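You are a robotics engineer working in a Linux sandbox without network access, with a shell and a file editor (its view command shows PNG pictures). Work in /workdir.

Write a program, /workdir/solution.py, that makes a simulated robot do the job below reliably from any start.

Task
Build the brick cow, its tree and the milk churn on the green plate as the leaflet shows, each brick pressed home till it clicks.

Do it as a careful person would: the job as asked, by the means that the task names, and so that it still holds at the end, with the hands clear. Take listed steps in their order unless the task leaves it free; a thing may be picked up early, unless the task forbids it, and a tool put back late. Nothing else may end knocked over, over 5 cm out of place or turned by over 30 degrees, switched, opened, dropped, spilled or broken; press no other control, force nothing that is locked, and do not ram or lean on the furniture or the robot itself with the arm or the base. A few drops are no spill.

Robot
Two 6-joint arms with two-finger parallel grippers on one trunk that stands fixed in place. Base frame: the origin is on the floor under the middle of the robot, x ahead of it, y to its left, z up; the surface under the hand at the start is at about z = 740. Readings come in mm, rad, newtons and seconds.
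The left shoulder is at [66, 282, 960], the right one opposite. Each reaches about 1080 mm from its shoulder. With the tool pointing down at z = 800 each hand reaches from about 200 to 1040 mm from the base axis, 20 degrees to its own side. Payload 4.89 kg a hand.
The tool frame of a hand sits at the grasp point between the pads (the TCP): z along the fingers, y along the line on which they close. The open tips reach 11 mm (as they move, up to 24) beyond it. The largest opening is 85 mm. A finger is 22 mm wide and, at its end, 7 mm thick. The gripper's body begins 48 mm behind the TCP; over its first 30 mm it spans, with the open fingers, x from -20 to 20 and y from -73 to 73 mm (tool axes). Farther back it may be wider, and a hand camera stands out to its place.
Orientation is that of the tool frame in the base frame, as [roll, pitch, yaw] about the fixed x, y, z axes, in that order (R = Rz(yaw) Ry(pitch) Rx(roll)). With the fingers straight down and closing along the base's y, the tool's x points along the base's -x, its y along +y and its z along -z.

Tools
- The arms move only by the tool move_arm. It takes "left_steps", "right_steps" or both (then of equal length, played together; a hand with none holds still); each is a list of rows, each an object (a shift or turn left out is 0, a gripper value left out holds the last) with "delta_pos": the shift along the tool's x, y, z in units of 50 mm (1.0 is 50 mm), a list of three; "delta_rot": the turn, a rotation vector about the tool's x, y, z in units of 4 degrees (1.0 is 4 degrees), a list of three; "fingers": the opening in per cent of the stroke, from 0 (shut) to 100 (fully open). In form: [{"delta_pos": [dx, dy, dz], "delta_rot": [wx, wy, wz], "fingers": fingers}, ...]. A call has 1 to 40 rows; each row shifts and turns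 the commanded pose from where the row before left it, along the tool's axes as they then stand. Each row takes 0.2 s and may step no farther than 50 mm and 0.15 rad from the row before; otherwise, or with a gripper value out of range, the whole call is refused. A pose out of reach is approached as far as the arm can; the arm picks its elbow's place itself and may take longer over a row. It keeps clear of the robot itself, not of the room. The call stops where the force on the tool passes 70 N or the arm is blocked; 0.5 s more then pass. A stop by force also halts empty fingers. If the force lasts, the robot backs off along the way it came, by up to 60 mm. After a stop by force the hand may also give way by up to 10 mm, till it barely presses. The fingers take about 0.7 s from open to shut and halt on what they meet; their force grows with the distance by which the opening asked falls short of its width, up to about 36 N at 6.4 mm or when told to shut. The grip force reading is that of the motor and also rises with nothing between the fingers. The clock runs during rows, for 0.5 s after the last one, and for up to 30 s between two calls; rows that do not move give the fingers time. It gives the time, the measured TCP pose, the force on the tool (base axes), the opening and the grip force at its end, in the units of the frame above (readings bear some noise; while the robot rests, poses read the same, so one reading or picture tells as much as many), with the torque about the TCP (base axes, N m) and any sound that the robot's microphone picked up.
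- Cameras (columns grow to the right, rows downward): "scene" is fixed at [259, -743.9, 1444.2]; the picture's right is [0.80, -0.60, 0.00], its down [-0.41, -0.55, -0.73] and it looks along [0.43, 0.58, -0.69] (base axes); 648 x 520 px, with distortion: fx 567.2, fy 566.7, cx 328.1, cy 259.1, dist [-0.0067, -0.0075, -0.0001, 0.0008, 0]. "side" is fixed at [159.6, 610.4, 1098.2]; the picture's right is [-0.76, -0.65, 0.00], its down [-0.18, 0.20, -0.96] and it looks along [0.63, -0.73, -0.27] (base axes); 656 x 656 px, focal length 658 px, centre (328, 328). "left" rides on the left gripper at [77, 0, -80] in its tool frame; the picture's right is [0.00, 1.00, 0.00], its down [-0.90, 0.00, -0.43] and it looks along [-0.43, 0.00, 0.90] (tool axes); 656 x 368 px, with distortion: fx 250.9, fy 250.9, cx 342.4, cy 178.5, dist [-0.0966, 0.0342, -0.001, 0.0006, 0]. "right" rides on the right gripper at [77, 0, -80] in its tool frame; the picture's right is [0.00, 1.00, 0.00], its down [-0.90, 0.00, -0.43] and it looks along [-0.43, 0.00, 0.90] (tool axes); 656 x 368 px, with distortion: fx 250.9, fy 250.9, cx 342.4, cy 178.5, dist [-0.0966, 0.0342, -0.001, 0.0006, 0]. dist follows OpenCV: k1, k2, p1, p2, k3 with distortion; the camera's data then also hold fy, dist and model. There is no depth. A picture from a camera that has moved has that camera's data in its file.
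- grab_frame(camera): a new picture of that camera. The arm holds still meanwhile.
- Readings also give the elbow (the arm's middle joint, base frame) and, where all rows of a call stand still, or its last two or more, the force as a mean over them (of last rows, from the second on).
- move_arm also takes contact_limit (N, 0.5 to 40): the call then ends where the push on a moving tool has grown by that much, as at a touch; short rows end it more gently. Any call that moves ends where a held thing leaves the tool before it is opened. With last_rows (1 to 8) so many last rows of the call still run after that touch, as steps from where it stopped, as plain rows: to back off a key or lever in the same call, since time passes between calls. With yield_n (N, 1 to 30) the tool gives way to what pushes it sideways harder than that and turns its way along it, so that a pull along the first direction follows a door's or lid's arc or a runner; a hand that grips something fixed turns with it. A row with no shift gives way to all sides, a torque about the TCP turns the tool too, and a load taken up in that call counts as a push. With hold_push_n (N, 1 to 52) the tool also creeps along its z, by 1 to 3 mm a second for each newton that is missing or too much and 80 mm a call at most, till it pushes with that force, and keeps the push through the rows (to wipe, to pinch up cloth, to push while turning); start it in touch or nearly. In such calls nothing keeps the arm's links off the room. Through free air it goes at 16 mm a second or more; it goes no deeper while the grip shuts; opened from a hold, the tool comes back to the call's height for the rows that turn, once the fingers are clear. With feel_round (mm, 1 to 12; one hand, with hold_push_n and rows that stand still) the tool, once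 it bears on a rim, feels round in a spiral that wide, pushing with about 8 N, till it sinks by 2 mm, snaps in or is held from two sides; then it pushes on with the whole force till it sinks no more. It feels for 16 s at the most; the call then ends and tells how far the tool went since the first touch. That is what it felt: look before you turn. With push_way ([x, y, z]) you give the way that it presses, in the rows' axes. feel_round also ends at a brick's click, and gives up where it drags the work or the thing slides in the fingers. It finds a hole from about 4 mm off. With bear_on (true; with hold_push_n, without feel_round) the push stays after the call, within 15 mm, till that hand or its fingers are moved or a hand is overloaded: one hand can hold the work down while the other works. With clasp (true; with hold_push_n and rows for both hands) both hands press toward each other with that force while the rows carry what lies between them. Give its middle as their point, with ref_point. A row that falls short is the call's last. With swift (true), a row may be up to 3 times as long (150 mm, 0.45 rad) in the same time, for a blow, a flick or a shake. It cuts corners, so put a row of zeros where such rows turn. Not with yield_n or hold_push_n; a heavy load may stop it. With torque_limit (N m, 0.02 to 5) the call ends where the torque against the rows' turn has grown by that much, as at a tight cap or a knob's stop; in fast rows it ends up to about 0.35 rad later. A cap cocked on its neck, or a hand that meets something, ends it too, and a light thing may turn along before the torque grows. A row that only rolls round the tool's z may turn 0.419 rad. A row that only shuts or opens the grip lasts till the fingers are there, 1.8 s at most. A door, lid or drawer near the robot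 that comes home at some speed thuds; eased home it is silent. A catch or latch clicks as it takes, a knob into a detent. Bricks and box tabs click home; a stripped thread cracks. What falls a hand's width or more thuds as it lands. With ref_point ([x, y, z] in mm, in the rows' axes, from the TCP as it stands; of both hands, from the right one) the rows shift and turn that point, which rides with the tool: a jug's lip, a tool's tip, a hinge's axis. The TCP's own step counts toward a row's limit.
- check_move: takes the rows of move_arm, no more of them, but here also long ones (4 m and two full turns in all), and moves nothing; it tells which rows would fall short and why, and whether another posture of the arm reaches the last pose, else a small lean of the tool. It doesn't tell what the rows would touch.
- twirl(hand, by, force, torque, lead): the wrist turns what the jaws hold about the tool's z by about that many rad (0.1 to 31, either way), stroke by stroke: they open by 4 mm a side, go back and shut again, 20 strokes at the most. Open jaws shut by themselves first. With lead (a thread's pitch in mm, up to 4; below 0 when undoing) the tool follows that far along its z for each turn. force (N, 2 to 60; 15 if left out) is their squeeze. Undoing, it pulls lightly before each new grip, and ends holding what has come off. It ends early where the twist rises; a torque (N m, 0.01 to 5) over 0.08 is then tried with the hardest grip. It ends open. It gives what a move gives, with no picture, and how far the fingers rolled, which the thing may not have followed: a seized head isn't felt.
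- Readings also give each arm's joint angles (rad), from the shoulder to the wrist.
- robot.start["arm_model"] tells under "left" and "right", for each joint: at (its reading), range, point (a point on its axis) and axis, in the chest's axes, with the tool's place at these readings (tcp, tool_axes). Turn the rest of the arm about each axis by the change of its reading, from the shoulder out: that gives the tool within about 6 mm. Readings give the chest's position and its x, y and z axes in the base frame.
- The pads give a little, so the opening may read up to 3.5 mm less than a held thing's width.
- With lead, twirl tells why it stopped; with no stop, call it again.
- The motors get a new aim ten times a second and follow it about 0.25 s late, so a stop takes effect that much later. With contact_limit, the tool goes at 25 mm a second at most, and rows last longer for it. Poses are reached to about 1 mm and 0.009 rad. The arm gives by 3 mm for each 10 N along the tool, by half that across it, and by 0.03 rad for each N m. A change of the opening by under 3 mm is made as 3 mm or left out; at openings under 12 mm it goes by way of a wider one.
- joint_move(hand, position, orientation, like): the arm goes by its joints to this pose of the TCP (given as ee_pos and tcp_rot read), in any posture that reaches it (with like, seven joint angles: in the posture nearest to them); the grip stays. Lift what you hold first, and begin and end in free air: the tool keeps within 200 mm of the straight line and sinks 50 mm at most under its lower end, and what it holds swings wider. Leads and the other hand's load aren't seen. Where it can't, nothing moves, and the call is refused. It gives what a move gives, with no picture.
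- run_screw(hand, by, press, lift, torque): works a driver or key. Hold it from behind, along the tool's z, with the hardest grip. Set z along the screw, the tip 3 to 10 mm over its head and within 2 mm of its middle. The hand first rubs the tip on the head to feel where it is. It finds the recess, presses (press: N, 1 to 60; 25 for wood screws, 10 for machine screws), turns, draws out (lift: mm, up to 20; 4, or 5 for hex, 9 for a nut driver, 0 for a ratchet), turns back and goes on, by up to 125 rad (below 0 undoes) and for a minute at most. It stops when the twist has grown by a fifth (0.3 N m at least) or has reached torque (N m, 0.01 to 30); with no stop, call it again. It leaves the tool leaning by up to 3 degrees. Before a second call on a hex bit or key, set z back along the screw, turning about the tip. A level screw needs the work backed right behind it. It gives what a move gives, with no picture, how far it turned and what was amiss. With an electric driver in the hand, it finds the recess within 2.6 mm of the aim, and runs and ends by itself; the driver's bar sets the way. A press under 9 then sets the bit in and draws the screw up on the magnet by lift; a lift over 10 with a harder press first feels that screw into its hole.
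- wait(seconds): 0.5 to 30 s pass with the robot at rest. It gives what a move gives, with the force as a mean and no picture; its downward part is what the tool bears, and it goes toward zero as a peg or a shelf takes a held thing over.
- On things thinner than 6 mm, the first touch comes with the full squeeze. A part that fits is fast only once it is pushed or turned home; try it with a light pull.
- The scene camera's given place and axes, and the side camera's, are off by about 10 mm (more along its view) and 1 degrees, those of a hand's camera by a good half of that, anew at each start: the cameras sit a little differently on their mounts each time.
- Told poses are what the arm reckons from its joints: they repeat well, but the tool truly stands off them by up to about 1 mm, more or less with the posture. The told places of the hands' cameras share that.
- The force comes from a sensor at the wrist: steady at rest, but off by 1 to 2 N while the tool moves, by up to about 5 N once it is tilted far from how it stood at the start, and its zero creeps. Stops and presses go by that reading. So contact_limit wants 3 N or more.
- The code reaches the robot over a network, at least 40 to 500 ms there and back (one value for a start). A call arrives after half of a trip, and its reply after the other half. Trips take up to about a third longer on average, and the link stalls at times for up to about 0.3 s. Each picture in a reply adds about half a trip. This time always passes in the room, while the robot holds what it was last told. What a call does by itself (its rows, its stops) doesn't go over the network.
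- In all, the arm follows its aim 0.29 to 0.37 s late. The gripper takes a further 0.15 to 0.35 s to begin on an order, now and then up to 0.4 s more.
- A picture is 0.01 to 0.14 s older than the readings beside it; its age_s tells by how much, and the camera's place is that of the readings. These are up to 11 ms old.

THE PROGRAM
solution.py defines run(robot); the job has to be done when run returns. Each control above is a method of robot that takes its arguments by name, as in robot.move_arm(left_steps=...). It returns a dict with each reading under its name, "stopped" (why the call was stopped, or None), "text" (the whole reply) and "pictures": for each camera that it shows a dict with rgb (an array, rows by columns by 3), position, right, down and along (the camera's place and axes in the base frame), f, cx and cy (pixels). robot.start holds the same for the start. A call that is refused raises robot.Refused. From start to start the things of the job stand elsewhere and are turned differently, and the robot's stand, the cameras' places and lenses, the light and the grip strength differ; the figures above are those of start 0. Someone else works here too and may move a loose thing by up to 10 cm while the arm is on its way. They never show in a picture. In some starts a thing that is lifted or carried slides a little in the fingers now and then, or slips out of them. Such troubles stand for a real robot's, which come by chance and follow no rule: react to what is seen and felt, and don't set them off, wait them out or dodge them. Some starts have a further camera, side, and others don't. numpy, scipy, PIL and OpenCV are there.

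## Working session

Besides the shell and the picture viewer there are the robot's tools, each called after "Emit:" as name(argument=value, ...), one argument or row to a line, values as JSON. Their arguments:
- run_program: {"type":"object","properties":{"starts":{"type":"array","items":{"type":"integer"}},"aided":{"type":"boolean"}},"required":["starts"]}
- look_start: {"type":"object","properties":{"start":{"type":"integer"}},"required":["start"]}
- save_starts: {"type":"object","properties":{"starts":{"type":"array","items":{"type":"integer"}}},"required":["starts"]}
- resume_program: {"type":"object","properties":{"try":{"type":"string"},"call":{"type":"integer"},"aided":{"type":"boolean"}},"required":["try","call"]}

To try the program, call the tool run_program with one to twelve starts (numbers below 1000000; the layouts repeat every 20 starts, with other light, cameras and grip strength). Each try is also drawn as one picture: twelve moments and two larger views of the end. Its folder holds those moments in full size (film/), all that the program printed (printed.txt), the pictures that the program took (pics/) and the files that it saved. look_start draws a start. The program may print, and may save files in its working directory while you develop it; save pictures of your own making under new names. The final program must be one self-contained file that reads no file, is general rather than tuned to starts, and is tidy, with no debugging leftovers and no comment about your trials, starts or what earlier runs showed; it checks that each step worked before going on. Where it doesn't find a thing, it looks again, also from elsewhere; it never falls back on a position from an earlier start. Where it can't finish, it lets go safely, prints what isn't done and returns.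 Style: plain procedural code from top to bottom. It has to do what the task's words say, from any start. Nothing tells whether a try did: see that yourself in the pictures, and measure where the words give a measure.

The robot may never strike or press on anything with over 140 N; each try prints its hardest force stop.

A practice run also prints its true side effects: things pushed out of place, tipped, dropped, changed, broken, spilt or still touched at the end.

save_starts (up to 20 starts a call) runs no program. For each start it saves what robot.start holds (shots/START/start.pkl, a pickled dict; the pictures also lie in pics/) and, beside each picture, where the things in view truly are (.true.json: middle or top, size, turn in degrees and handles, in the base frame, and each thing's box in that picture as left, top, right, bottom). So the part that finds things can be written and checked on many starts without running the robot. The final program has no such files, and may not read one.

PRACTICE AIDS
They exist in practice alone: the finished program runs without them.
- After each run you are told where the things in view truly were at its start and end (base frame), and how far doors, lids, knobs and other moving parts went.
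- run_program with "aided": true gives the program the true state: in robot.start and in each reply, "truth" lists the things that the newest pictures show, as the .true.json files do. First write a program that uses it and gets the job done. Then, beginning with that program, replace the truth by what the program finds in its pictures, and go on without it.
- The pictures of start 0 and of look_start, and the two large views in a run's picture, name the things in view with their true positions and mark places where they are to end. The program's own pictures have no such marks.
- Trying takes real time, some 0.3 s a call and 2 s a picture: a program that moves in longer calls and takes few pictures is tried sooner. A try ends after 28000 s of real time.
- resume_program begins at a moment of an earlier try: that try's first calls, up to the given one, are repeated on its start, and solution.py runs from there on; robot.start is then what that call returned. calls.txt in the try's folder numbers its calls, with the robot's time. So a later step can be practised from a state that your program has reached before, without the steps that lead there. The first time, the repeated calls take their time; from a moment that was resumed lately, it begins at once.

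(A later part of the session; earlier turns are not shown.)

```bash
cd /workdir && ls -R dev && cat dev/vis0.py && cat dev/mot0.py && cat dev/draw.py
```

```text
dev:
draw.py
lib0.py
mot0.py
vis0.py
import numpy as np, cv2
from scipy.spatial.transform import Rotation as Rot
from scipy.ndimage import map_coordinates
PITCH, BRICK, PLATE, STUD_H, STUD_R, HOLE_R = 16.0, 19.2, 6.4, 4.5, 4.7, 2.7
GAP = 0.1
MOUNT = np.eye(4)
MOUNT[:3, :3] = np.array([[0, -0.9028, -0.4301], [1, 0, 0], [0, -0.4301, 0.9028]])
MOUNT[:3, 3] = [77, 0, -80]
def frame(p=(0, 0, 0), R=np.eye(3)):
    T = np.eye(4); T[:3, :3] = R; T[:3, 3] = p
    return T
def flat(x, y, z, yaw):
    return frame((x, y, z), Rot.from_euler('z', yaw).as_matrix())
def nudge(d):
    return frame(d[:3], Rot.from_rotvec(d[3:]).as_matrix())
def twist(T):
    return np.r_[T[:3, 3], Rot.from_matrix(T[:3, :3]).as_rotvec()]
def apply(T, P):
    return P @ T[:3, :3].T + T[:3, 3]
inv = np.linalg.inv
def view(p):
    R = Rot.from_matrix(np.array([p['right'], p['down'], p['along']]).T).as_matrix()
    rgb = p['rgb'].astype(np.float32)
    return {'told': frame(p['position'], R), 'rgb': rgb, 'img': cv2.GaussianBlur(np.sqrt(rgb + 4) * 16, (0, 0), 0.6),
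            'f': np.array([p['f'], p.get('fy', p['f'])]), 'c': np.array([p['cx'], p['cy']]), 'dist': np.array(p.get('dist', np.zeros(5)))}
def project(v, P):
    z = np.maximum(P[..., 2], 1e-3)
    x, y = np.clip(P[..., 0] / z, -2, 2), np.clip(P[..., 1] / z, -2, 2)
    k1, k2, p1, p2, k3 = v['dist']
    r = x * x + y * y
    s = 1 + r * (k1 + r * (k2 + r * k3))
    return np.stack([x * s + 2 * p1 * x * y + p2 * (r + 2 * x * x), y * s + p1 * (r + 2 * y * y) + 2 * p2 * x * y], -1) * v['f'] + v['c']
def lookup(img, uv):
    shape = uv.shape[:-1]
    m = uv.reshape(-1, 2)
    out = np.stack([map_coordinates(img[..., c], [m[:, 1], m[:, 0]], order=1, mode='nearest') for c in range(3)], -1)
    return out.reshape(shape + (3,))
def model(nu, nv, h, kind='box', hole=HOLE_R, stud_h=STUD_H, gap=GAP):
    studs = np.array([[(i - (nu - 1) / 2) * PITCH, (j - (nv - 1) / 2) * PITCH] for i in range(nu) for j in range(nv)])
    a, b = nu * PITCH / 2 - gap, nv * PITCH / 2 - gap
    P, N, K = [], [], []
    if kind == 'slope': studs = studs[studs[:, 0] < 0]
    n = 16 if len(studs) < 20 else 8
    for s in studs:
        for t in (np.arange(n) + 0.5) * 2 * np.pi / n:
            P.append([s[0] + hole * np.cos(t), s[1] + hole * np.sin(t), h + stud_h]); N.append([np.cos(t), np.sin(t), 0]); K.append(0)
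    if kind == 'round':
        for t in np.arange(24 * nu) * 2 * np.pi / 24 / nu:
            P.append([a * np.cos(t), a * np.sin(t), h]); N.append([np.cos(t), np.sin(t), 0]); K.append(1)
    else:
        for sg in (-1, 1):
            for t in np.arange(-a + 2, a - 1, 2.):
                if kind != 'slope' or t < 0: P.append([t, sg * b, h]); N.append([0, sg, 0]); K.append(1)
            for t in np.arange(-b + 2, b - 1, 2.):
                P.append([sg * a if kind != 'slope' or sg < 0 else 0, t, h]); N.append([sg, 0, 0]); K.append(1)
    return {'P': np.array(P), 'N': np.array(N, float), 'K': np.array(K), 'studs': studs, 'h': h}
def visible(m, eye):
    P = m['P']; d = eye - P
    e = d[:, :2] / np.maximum(d[:, 2:], 1e-3) * STUD_H
    w = m['studs'][None] - P[:, None, :2]
    t = np.clip((w * e[:, None]).sum(-1) / ((e * e).sum(-1)[:, None] + 1e-9), 0, 1)
    gap = np.linalg.norm(w - t[..., None] * e[:, None], axis=-1).min(1)
    return (m['K'] == 0) | (gap > STUD_R + 1.0)
def edges(v, m, T, reach):
    keep = visible(m, inv(T)[:3, 3])
    P, N, K = m['P'][keep], m['N'][keep], m['K'][keep]
    uv = project(v, apply(T, P))
    t = project(v, apply(T, P + 0.1 * np.cross([0, 0, 1], N))) - uv
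    t /= np.linalg.norm(t, axis=1, keepdims=True)
    n = np.stack([t[:, 1], -t[:, 0]], 1)
    n *= np.sign((n * (project(v, apply(T, P + 0.1 * N)) - uv)).sum(1))[:, None]
    s = np.arange(-reach - 1, reach + 1.01, 0.5)
    prof = lookup(v['img'], uv[:, None] + s[None, :, None] * n[:, None])
    g = prof[:, 2:] - prof[:, :-2]; s = s[1:-1]
    g = np.where(K[:, None] == 0, g.sum(-1) / np.sqrt(3), np.linalg.norm(g, axis=-1))
    peak = (g[:, 1:-1] >= g[:, :-2]) & (g[:, 1:-1] > g[:, 2:])
    i = np.argmax(peak * g[:, 1:-1] * np.exp(-0.5 * (s[1:-1] / reach) ** 2), 1) + 1
    r = np.arange(len(P)); a, b, c = g[r, i - 1], g[r, i], g[r, i + 1]
    off = s[i] + 0.25 * (a - c) / np.minimum(a - 2 * b + c, -1e-6)
    H, W = v['img'].shape[:2]
    ok = peak[r, i - 1] & (b > 2) & (uv[:, 0] > 4) & (uv[:, 0] < W - 5) & (uv[:, 1] > 4) & (uv[:, 1] < H - 5)
    return P[ok], (uv + off[:, None] * n)[ok], n[ok], b[ok], K[ok], len(P)
def fit(v, m, T, free=(0, 1, 2, 3, 4, 5), reaches=(4, 3, 2, 2, 1.5, 1.5), kinds=(0, 1)):
    free = list(free)
    for reach in reaches:
        P, q, n, g, K, total = edges(v, m, T, reach)
        if len(P) < 12: return T, None
        for it in range(3):
            res = lambda d: ((project(v, apply(T @ nudge(d), P)) - q) * n).sum(1)
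            r = res(np.zeros(6))
            J = np.stack([(res(np.eye(6)[k] * 1e-4) - r) / 1e-4 for k in free], 1)
            w = np.minimum(g / 12, 1) / (1 + (r / (0.25 * reach)) ** 2) * np.isin(K, kinds)
            d = np.zeros(6); d[free] = -np.linalg.solve(J.T @ (J * w[:, None]) + 1e-3 * np.eye(len(free)), J.T @ (w * r))
            T = T @ nudge(d)
    return T, dict(r=r, K=K, g=g, total=total, P=P, q=q, n=n)
import pickle
np.set_printoptions(suppress=True, precision=2, linewidth=200)
S = {'aim': {}}
SHOTS = []
def tool(h):
    r = S['r']
    return frame(r[h+'_ee_pos'], Rot.from_euler('xyz', r[h+'_tcp_rot']).as_matrix())
def down(x, y, z, yaw):
    return flat(x, y, z, yaw) @ np.diag([-1., 1, -1, 1])
def move(h, goal, fingers=None, step=45, still=0, **kw):
    A = S['aim'].get(h); A = tool(h) if A is None else A
    p, R, q, Q = A[:3, 3], A[:3, :3], goal[:3, 3], goal[:3, :3]
    w = Rot.from_matrix(R.T @ Q).as_rotvec()
    n = int(max(1, np.ceil(np.linalg.norm(q-p)/step), np.ceil(np.linalg.norm(w)/0.14)))
    rows = []
    for i in range(n):
        Ri = R @ Rot.from_rotvec(w*i/n).as_matrix()
        row = {'delta_pos': (Ri.T @ (q-p)/n/50).tolist(), 'delta_rot': (np.degrees(w)/n/4).tolist()}
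        if fingers is not None: row['fingers'] = fingers
        rows.append(row)
    rows += [{}]*still
    r = S['r'] = S['robot'].move_arm(**{h+'_steps': rows}, **kw)
    S['aim'][h] = goal if r['stopped'] is None else None
    return r
def snap(h, tag):
    p = S['robot'].grab_frame(camera=h)['pictures'][h]
    SHOTS.append((tag, h, tool(h), p))
    v = view(p); T = v['told'] @ inv(MOUNT); T[:3, 3] = tool(h)[:3, 3]; v['tool'] = T; v['cam'] = T @ MOUNT @ S['C']
    return v
def rough(v, m, W, span=4, yaws=(0,)):
    best = None
    for dx in np.arange(-span, span+.1, 2):
        for dy in np.arange(-span, span+.1, 2):
            for a in yaws:
                T1, i = fit(v, m, inv(v['cam']) @ W @ flat(dx, dy, 0, a), free=(0, 1, 5), reaches=(3, 2))
                if i is None: continue
                sc = (np.minimum(i['g'], 25)*(np.abs(i['r']) < 0.7)).sum()
                if best is None or sc > best[0]: best = (sc, T1)
    return v['cam'] @ fit(v, m, best[1], free=(0, 1, 5))[0]
def say(h, tag, ref):
    r = S['r']
    extra = {k: r[k] for k in r if not k.startswith(('left_', 'right_', 'chest', 'left ', 'right ')) and k not in ('text', 'pictures', 'clock', 'stopped')}
    print(tag, twist(inv(ref) @ tool(h))*[1, 1, 1, 57.3, 57.3, 57.3], 'F', r[h+'_wrist_force'], 'w', r[h+'_gripper_width'], r['stopped'], extra)
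from vis0 import *
def overlay(v,m,T,z=8,pad=8,info=None):
    uv=project(v,apply(T,m['P']))
    x0,y0=np.maximum(uv.min(0)-pad,0).astype(int);x1,y1=(uv.max(0)+pad).astype(int)
    im=cv2.resize(cv2.cvtColor(v['rgb'].astype(np.uint8),cv2.COLOR_RGB2BGR)[y0:y1,x0:x1],None,fx=z,fy=z,interpolation=cv2.INTER_CUBIC)
    f=lambda p:tuple(((p-[x0,y0]+.5)*z-.5).round().astype(int))
    for p in uv: cv2.circle(im,f(p),2,(0,0,255),-1)
    if info:
        for p in info['q']: cv2.circle(im,f(p),2,(255,0,0),-1)
    return im
def row(ims):
    H=max(i.shape[0] for i in ims)
    return np.hstack([np.pad(i,((0,H-i.shape[0]),(0,4),(0,0))) for i in ims])
def col(ims):
    W=max(i.shape[1] for i in ims)
    return np.vstack([np.pad(i,((0,4),(0,W-i.shape[1]),(0,0))) for i in ims])
```

```bash
cd /workdir && cat solution.py | tail -150; ls runs; ls shots | head -50
```

```text
    x, y = np.clip(P[..., 0] / z, -2, 2), np.clip(P[..., 1] / z, -2, 2)
    k1, k2, p1, p2, k3 = v['dist']
    r = x * x + y * y
    s = 1 + r * (k1 + r * (k2 + r * k3))
    return np.stack([x * s + 2 * p1 * x * y + p2 * (r + 2 * x * x), y * s + p1 * (r + 2 * y * y) + 2 * p2 * x * y], -1) * v['f'] + v['c']
def lookup(img, uv):
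    shape = uv.shape[:-1]
    m = uv.reshape(-1, 2)
    out = np.stack([map_coordinates(img[..., c], [m[:, 1], m[:, 0]], order=1, mode='nearest') for c in range(3)], -1)
    return out.reshape(shape + (3,))
def model(nu, nv, h, kind='box', hole=HOLE_R, stud_h=STUD_H, gap=GAP):
    studs = np.array([[(i - (nu - 1) / 2) * PITCH, (j - (nv - 1) / 2) * PITCH] for i in range(nu) for j in range(nv)])
    a, b = nu * PITCH / 2 - gap, nv * PITCH / 2 - gap
    P, N, K = [], [], []
    if kind == 'slope': studs = studs[studs[:, 0] < 0]
    n = 16 if len(studs) < 20 else 8
    for s in studs:
        for t in (np.arange(n) + 0.5) * 2 * np.pi / n:
            P.append([s[0] + hole * np.cos(t), s[1] + hole * np.sin(t), h + stud_h]); N.append([np.cos(t), np.sin(t), 0]); K.append(0)
    if kind == 'round':
        for t in np.arange(24 * nu) * 2 * np.pi / 24 / nu:
            P.append([a * np.cos(t), a * np.sin(t), h]); N.append([np.cos(t), np.sin(t), 0]); K.append(1)
    else:
        for sg in (-1, 1):
            for t in np.arange(-a + 2, a - 1, 2.):
                if kind != 'slope' or t < 0: P.append([t, sg * b, h]); N.append([0, sg, 0]); K.append(1)
            for t in np.arange(-b + 2, b - 1, 2.):
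                P.append([sg * a if kind != 'slope' or sg < 0 else 0, t, h]); N.append([sg, 0, 0]); K.append(1)
    return {'P': np.array(P), 'N': np.array(N, float), 'K': np.array(K), 'studs': studs, 'h': h}
def visible(m, eye):
    P = m['P']; d = eye - P
    e = d[:, :2] / np.maximum(d[:, 2:], 1e-3) * STUD_H
    w = m['studs'][None] - P[:, None, :2]
    t = np.clip((w * e[:, None]).sum(-1) / ((e * e).sum(-1)[:, None] + 1e-9), 0, 1)
    gap = np.linalg.norm(w - t[..., None] * e[:, None], axis=-1).min(1)
    return (m['K'] == 0) | (gap > STUD_R + 1.0)
def edges(v, m, T, reach):
    keep = visible(m, inv(T)[:3, 3])
    P, N, K = m['P'][keep], m['N'][keep], m['K'][keep]
    uv = project(v, apply(T, P))
    t = project(v, apply(T, P + 0.1 * np.cross([0, 0, 1], N))) - uv
    t /= np.linalg.norm(t, axis=1, keepdims=True)
    n = np.stack([t[:, 1], -t[:, 0]], 1)
    n *= np.sign((n * (project(v, apply(T, P + 0.1 * N)) - uv)).sum(1))[:, None]
    s = np.arange(-reach - 1, reach + 1.01, 0.5)
    prof = lookup(v['img'], uv[:, None] + s[None, :, None] * n[:, None])
    g = prof[:, 2:] - prof[:, :-2]; s = s[1:-1]
    g = np.where(K[:, None] == 0, g.sum(-1) / np.sqrt(3), np.linalg.norm(g, axis=-1))
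    peak = (g[:, 1:-1] >= g[:, :-2]) & (g[:, 1:-1] > g[:, 2:])
    i = np.argmax(peak * g[:, 1:-1] * np.exp(-0.5 * (s[1:-1] / reach) ** 2), 1) + 1
    r = np.arange(len(P)); a, b, c = g[r, i - 1], g[r, i], g[r, i + 1]
    off = s[i] + 0.25 * (a - c) / np.minimum(a - 2 * b + c, -1e-6)
    H, W = v['img'].shape[:2]
    ok = peak[r, i - 1] & (b > 2) & (uv[:, 0] > 4) & (uv[:, 0] < W - 5) & (uv[:, 1] > 4) & (uv[:, 1] < H - 5)
    return P[ok], (uv + off[:, None] * n)[ok], n[ok], b[ok], K[ok], len(P)
def fit(v, m, T, free=(0, 1, 2, 3, 4, 5), reaches=(4, 3, 2, 2, 1.5, 1.5), kinds=(0, 1)):
    free = list(free)
    for reach in reaches:
        P, q, n, g, K, total = edges(v, m, T, reach)
        if len(P) < 12: return T, None
        for it in range(3):
            res = lambda d: ((project(v, apply(T @ nudge(d), P)) - q) * n).sum(1)
            r = res(np.zeros(6))
            J = np.stack([(res(np.eye(6)[k] * 1e-4) - r) / 1e-4 for k in free], 1)
            w = np.minimum(g / 12, 1) / (1 + (r / (0.25 * reach)) ** 2) * np.isin(K, kinds)
            d = np.zeros(6); d[free] = -np.linalg.solve(J.T @ (J * w[:, None]) + 1e-3 * np.eye(len(free)), J.T @ (w * r))
            T = T @ nudge(d)
    return T, dict(r=r, K=K, g=g, total=total, P=P, q=q, n=n)
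import pickle
np.set_printoptions(suppress=True, precision=2, linewidth=200)
S = {'aim': {}}
SHOTS = []
def tool(h):
    r = S['r']
    return frame(r[h+'_ee_pos'], Rot.from_euler('xyz', r[h+'_tcp_rot']).as_matrix())
def down(x, y, z, yaw):
    return flat(x, y, z, yaw) @ np.diag([-1., 1, -1, 1])
def move(h, goal, fingers=None, step=45, still=0, **kw):
    A = S['aim'].get(h); A = tool(h) if A is None else A
    p, R, q, Q = A[:3, 3], A[:3, :3], goal[:3, 3], goal[:3, :3]
    w = Rot.from_matrix(R.T @ Q).as_rotvec()
    n = int(max(1, np.ceil(np.linalg.norm(q-p)/step), np.ceil(np.linalg.norm(w)/0.14)))
    rows = []
    for i in range(n):
        Ri = R @ Rot.from_rotvec(w*i/n).as_matrix()
        row = {'delta_pos': (Ri.T @ (q-p)/n/50).tolist(), 'delta_rot': (np.degrees(w)/n/4).tolist()}
        if fingers is not None: row['fingers'] = fingers
        rows.append(row)
    rows += [{}]*still
    r = S['r'] = S['robot'].move_arm(**{h+'_steps': rows}, **kw)
    S['aim'][h] = goal if r['stopped'] is None else None
    return r
def snap(h, tag):
    p = S['robot'].grab_frame(camera=h)['pictures'][h]
    SHOTS.append((tag, h, tool(h), p))
    v = view(p); T = v['told'] @ inv(MOUNT); T[:3, 3] = tool(h)[:3, 3]; v['tool'] = T; v['cam'] = T @ MOUNT @ S['C']
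    return v
def rough(v, m, W, span=4, yaws=(0,)):
    best = None
    for dx in np.arange(-span, span+.1, 2):
        for dy in np.arange(-span, span+.1, 2):
            for a in yaws:
                T1, i = fit(v, m, inv(v['cam']) @ W @ flat(dx, dy, 0, a), free=(0, 1, 5), reaches=(3, 2))
                if i is None: continue
                sc = (np.minimum(i['g'], 25)*(np.abs(i['r']) < 0.7)).sum()
                if best is None or sc > best[0]: best = (sc, T1)
    return v['cam'] @ fit(v, m, best[1], free=(0, 1, 5))[0]
def say(h, tag, ref):
    r = S['r']
    extra = {k: r[k] for k in r if not k.startswith(('left_', 'right_', 'chest', 'left ', 'right ')) and k not in ('text', 'pictures', 'clock', 'stopped')}
    print(tag, twist(inv(ref) @ tool(h))*[1, 1, 1, 57.3, 57.3, 57.3], 'F', r[h+'_wrist_force'], 'w', r[h+'_gripper_width'], r['stopped'], extra)
def run(robot):
    S['r'] = robot.start; S['robot'] = robot; h = 'right'
    S['C'] = nudge(np.array([-0.781, 4.256, -5.975, -0.002, 0, -0.003]))
    Wp = flat(661.9, -115.4, 739.8, np.radians(33.8)); mp = model(12, 8, PLATE)
    move('left', down(560, 450, 1000, 0))
    for f in (100, 88, 75, 55, 37, 19, 0):
        move(h, down(800, -480, 772, 0), fingers=f, still=4)
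        r = move(h, down(800, -480, 745, 0), step=1.5, contact_limit=4)
        print(f, r[h+'_gripper_width'], round(r[h+'_ee_pos'][2]-740, 1), r[h+'_wrist_force'][2], r['stopped'])
    move(h, down(800, -480, 830, 0))
    tests = [((663, -407, -46), model(2, 2, BRICK), (-64, -32), (1.6, 0)),
             ((694, -486, 47), model(2, 2, BRICK), (48, -32), (-1.5, 2)),
             ((661, -343, 9), model(4, 2, BRICK), (0, 32), (0, 0))]
    for (x, y, a), m, (u, vv), (ox, oy) in tests:
        W = flat(x, y, 739.8, np.radians(a)); G = down(0, 0, 29.8, 0)
        move(h, W @ flat(30, 0, 45, 0) @ G, fingers=60, still=2)
        v = snap(h, 'pick'); W = rough(v, m, W, 2)
        move(h, W @ flat(0, 0, 30, 0) @ G); move(h, W @ G, step=10, still=1)
        t = twist(inv(W) @ tool(h)); G = down(t[0], 0, t[2], 0)
        S['r'] = robot.move_arm(right_steps=[{'fingers': 0}])
        move(h, W @ flat(0, 0, 60, 0) @ G)
        D = Wp @ flat(u, vv, PLATE, 0)
        move(h, D @ flat(25, 0, 25, 0) @ G, still=2)
        v = snap(h, 'place'); Wp = rough(v, mp, Wp, 2); print('plate', twist(Wp)[[0, 1, 5]]*[1, 1, 57.3])
        D = Wp @ flat(u, vv, PLATE, 0)
        move(h, D @ flat(ox, oy, 7, 0) @ G, still=1); say(h, 'above', D @ G); t0 = S['r']['clock']
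        if ox:
            S['r'] = robot.move_arm(right_steps=[{}]*5, hold_push_n=22, feel_round=3); say(h, 'felt %.1f' % (S['r']['clock']-t0), D @ G)
            S['aim'][h] = None
            S['r'] = robot.move_arm(right_steps=[{'fingers': 60}]); say(h, 'open', D @ G)
        else:
            move(h, D @ flat(0, 0, 1, 0) @ G); say(h, 'set', D @ G)
            S['r'] = robot.move_arm(right_steps=[{'fingers': 60}]); say(h, 'open', D @ G)
            move(h, D @ flat(0, 0, 28, 0) @ G); S['r'] = robot.move_arm(right_steps=[{'fingers': 0}])
            for z in (22, 18, 15, 12, 9, 6):
                r = move(h, D @ flat(0, 0, z, 0) @ G); say(h, 'top', D @ G)
                if r.get('heard'): break
        move(h, D @ flat(0, 0, 70, 0) @ G, still=1); snap(h, 'after')
    pickle.dump(SHOTS, open('data.pkl', 'wb'))
002_start0
003_start0
004_start0
005_start0
006_start0
007_start0
0
1
10
11
12
13
14
15
16
17
18
19
2
20
21
22
23
24
25
26
27
28
29
3
30
31
32
33
34
35
36
37
38
39
4
5
6
7
8
9
```

View /workdir/start0/pics/000_scene.png

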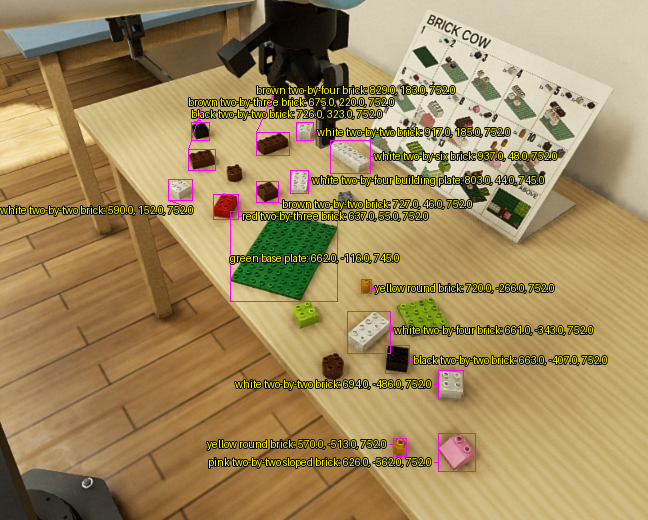

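View /workdir/start0/pics/000_right.png

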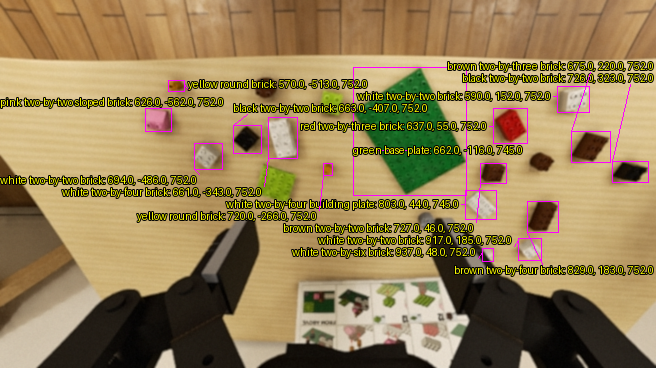

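```bash
cd /workdir && ls pics runs/002_start0 runs/002_start0/pics | head -80; cat shots/0/pics/000_right.true.json | head -60; ls shots/0/pics
```

```text
pics:
a.png
b.png
l14.png
leaf_a.png
leaf_b.png
m0.png
m12.png
m18.png
m6.png

runs/002_start0:
calls.txt
film
film.png
leaf.pkl
pics
printed.txt
solution.py

runs/002_start0/pics:
000_left.json
000_left.png
000_right.json
000_right.png
000_scene.json
000_scene.png
000_side.json
000_side.png
003_right.json
003_right.png
006_right.json
006_right.png
008_right.json
008_right.png
010_right.json
010_right.png
012_right.json
012_right.png
014_right.json
014_right.png
017_right.json
017_right.png
019_right.json
019_right.png
021_right.json
021_right.png
024_right.json
024_right.png
026_right.json
026_right.png
028_right.json
028_right.png
030_right.json
030_right.png
033_right.json
033_right.png
035_right.json
035_right.png
{"time_s": 0.0, "things": [{"name": "green base plate", "centre": [662.0, -116.0, 745.0], "size": [192.0, 128.0, 11.0], "yaw": 34.0, "tilt": 0, "foot_top_z": [740.0, 751.0], "box": [353, 67, 466, 195]}, {"name": "black two-by-two brick", "centre": [726.0, 323.0, 752.0], "size": [32.0, 32.0, 23.0], "yaw": -10.0, "tilt": 0, "foot_top_z": [740.0, 763.0], "box": [612, 161, 648, 182]}, {"name": "black two-by-two brick", "centre": [663.0, -407.0, 752.0], "size": [32.0, 32.0, 23.0], "yaw": -46.0, "tilt": 0, "foot_top_z": [740.0, 763.0], "box": [233, 125, 261, 153]}, {"name": "white two-by-two brick", "centre": [694.0, -486.0, 752.0], "size": [32.0, 32.0, 23.0], "yaw": 137.0, "tilt": 0, "foot_top_z": [740.0, 763.0], "box": [194, 143, 222, 169]}, {"name": "white two-by-two brick", "centre": [917.0, 185.0, 752.0], "size": [32.0, 32.0, 23.0], "yaw": 135.0, "tilt": 0, "foot_top_z": [740.0, 763.0], "box": [518, 238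, 541, 260]}, {"name": "white two-by-six brick", "centre": [937.0, 48.0, 752.0], "size": [96.0, 32.0, 23.0], "yaw": 92.0, "tilt": 0, "foot_top_z": [740.0, 763.0], "box": [482, 248, 493, 261]}, {"name": "brown two-by-two brick", "centre": [727.0, 46.0, 752.0], "size": [32.0, 32.0, 23.0], "yaw": 88.0, "tilt": 0, "foot_top_z": [740.0, 763.0], "box": [480, 163, 506, 183]}, {"name": "white two-by-two brick", "centre": [590.0, 152.0, 752.0], "size": [32.0, 32.0, 23.0], "yaw": -167.0, "tilt": 0, "foot_top_z": [740.0, 763.0], "box": [557, 86, 589, 112]}, {"name": "brown two-by-three brick", "centre": [675.0, 220.0, 752.0], "size": [48.0, 32.0, 23.0], "yaw": 168.0, "tilt": 0, "foot_top_z": [740.0, 763.0], "box": [571, 131, 610, 162]}, {"name": "white two-by-four building plate", "centre": [803.0, 44.0, 745.0], "size": [64.0, 32.0, 11.0], "yaw": -130.0, "tilt": 0, "foot_top_z": [740.0, 751.0], "box": [465, 190, 496, 219]}, {"name": "red two-by-three brick", "centre": [637.0, 55.0, 752.0], "size": [48.0, 32.0, 23.0], "yaw": 40.0, "tilt": 0, "foot_top_z": [740.0, 763.0], "box": [493, 108, 527, 143]}, {"name": "white two-by-four brick", "centre": [661.0, -343.0, 752.0], "size": [64.0, 32.0, 23.0], "yaw": -171.0, "tilt": 0, "foot_top_z": [740.0, 763.0], "box": [268, 117, 297, 158]}, {"name": "brown two-by-four brick", "centre": [829.0, 183.0, 752.0], "size": [64.0, 32.0, 23.0], "yaw": 179.0, "tilt": 0, "foot_top_z": [740.0, 763.0], "box": [527, 201, 558, 232]}, {"name": "pink two-by-two sloped brick", "centre": [626.0, -562.0, 752.0], "size": [32.0, 32.0, 23.0], "yaw": 172.0, "tilt": 0, "foot_top_z": [740.0, 763.0], "box": [145, 108, 171, 131]}, {"name": "yellow round brick", "centre": [570.0, -513.0, 752.0], "size": [16.0, 16.0, 23.0], "yaw": 98.0, "tilt": 0, "foot_top_z": [740.0, 763.0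], "box": [168, 80, 184, 91]}, {"name": "yellow round brick", "centre": [720.0, -266.0, 752.0], "size": [16.0, 16.0, 23.0], "yaw": 82.0, "tilt": 0, "foot_top_z": [740.0, 763.0], "box": [323, 163, 332, 175]}]}000_left.json
000_left.png
000_left.true.json
000_right.json
000_right.png
000_right.true.json
000_scene.json
000_scene.png
000_scene.true.json
000_side.json
000_side.png
000_side.true.json
```

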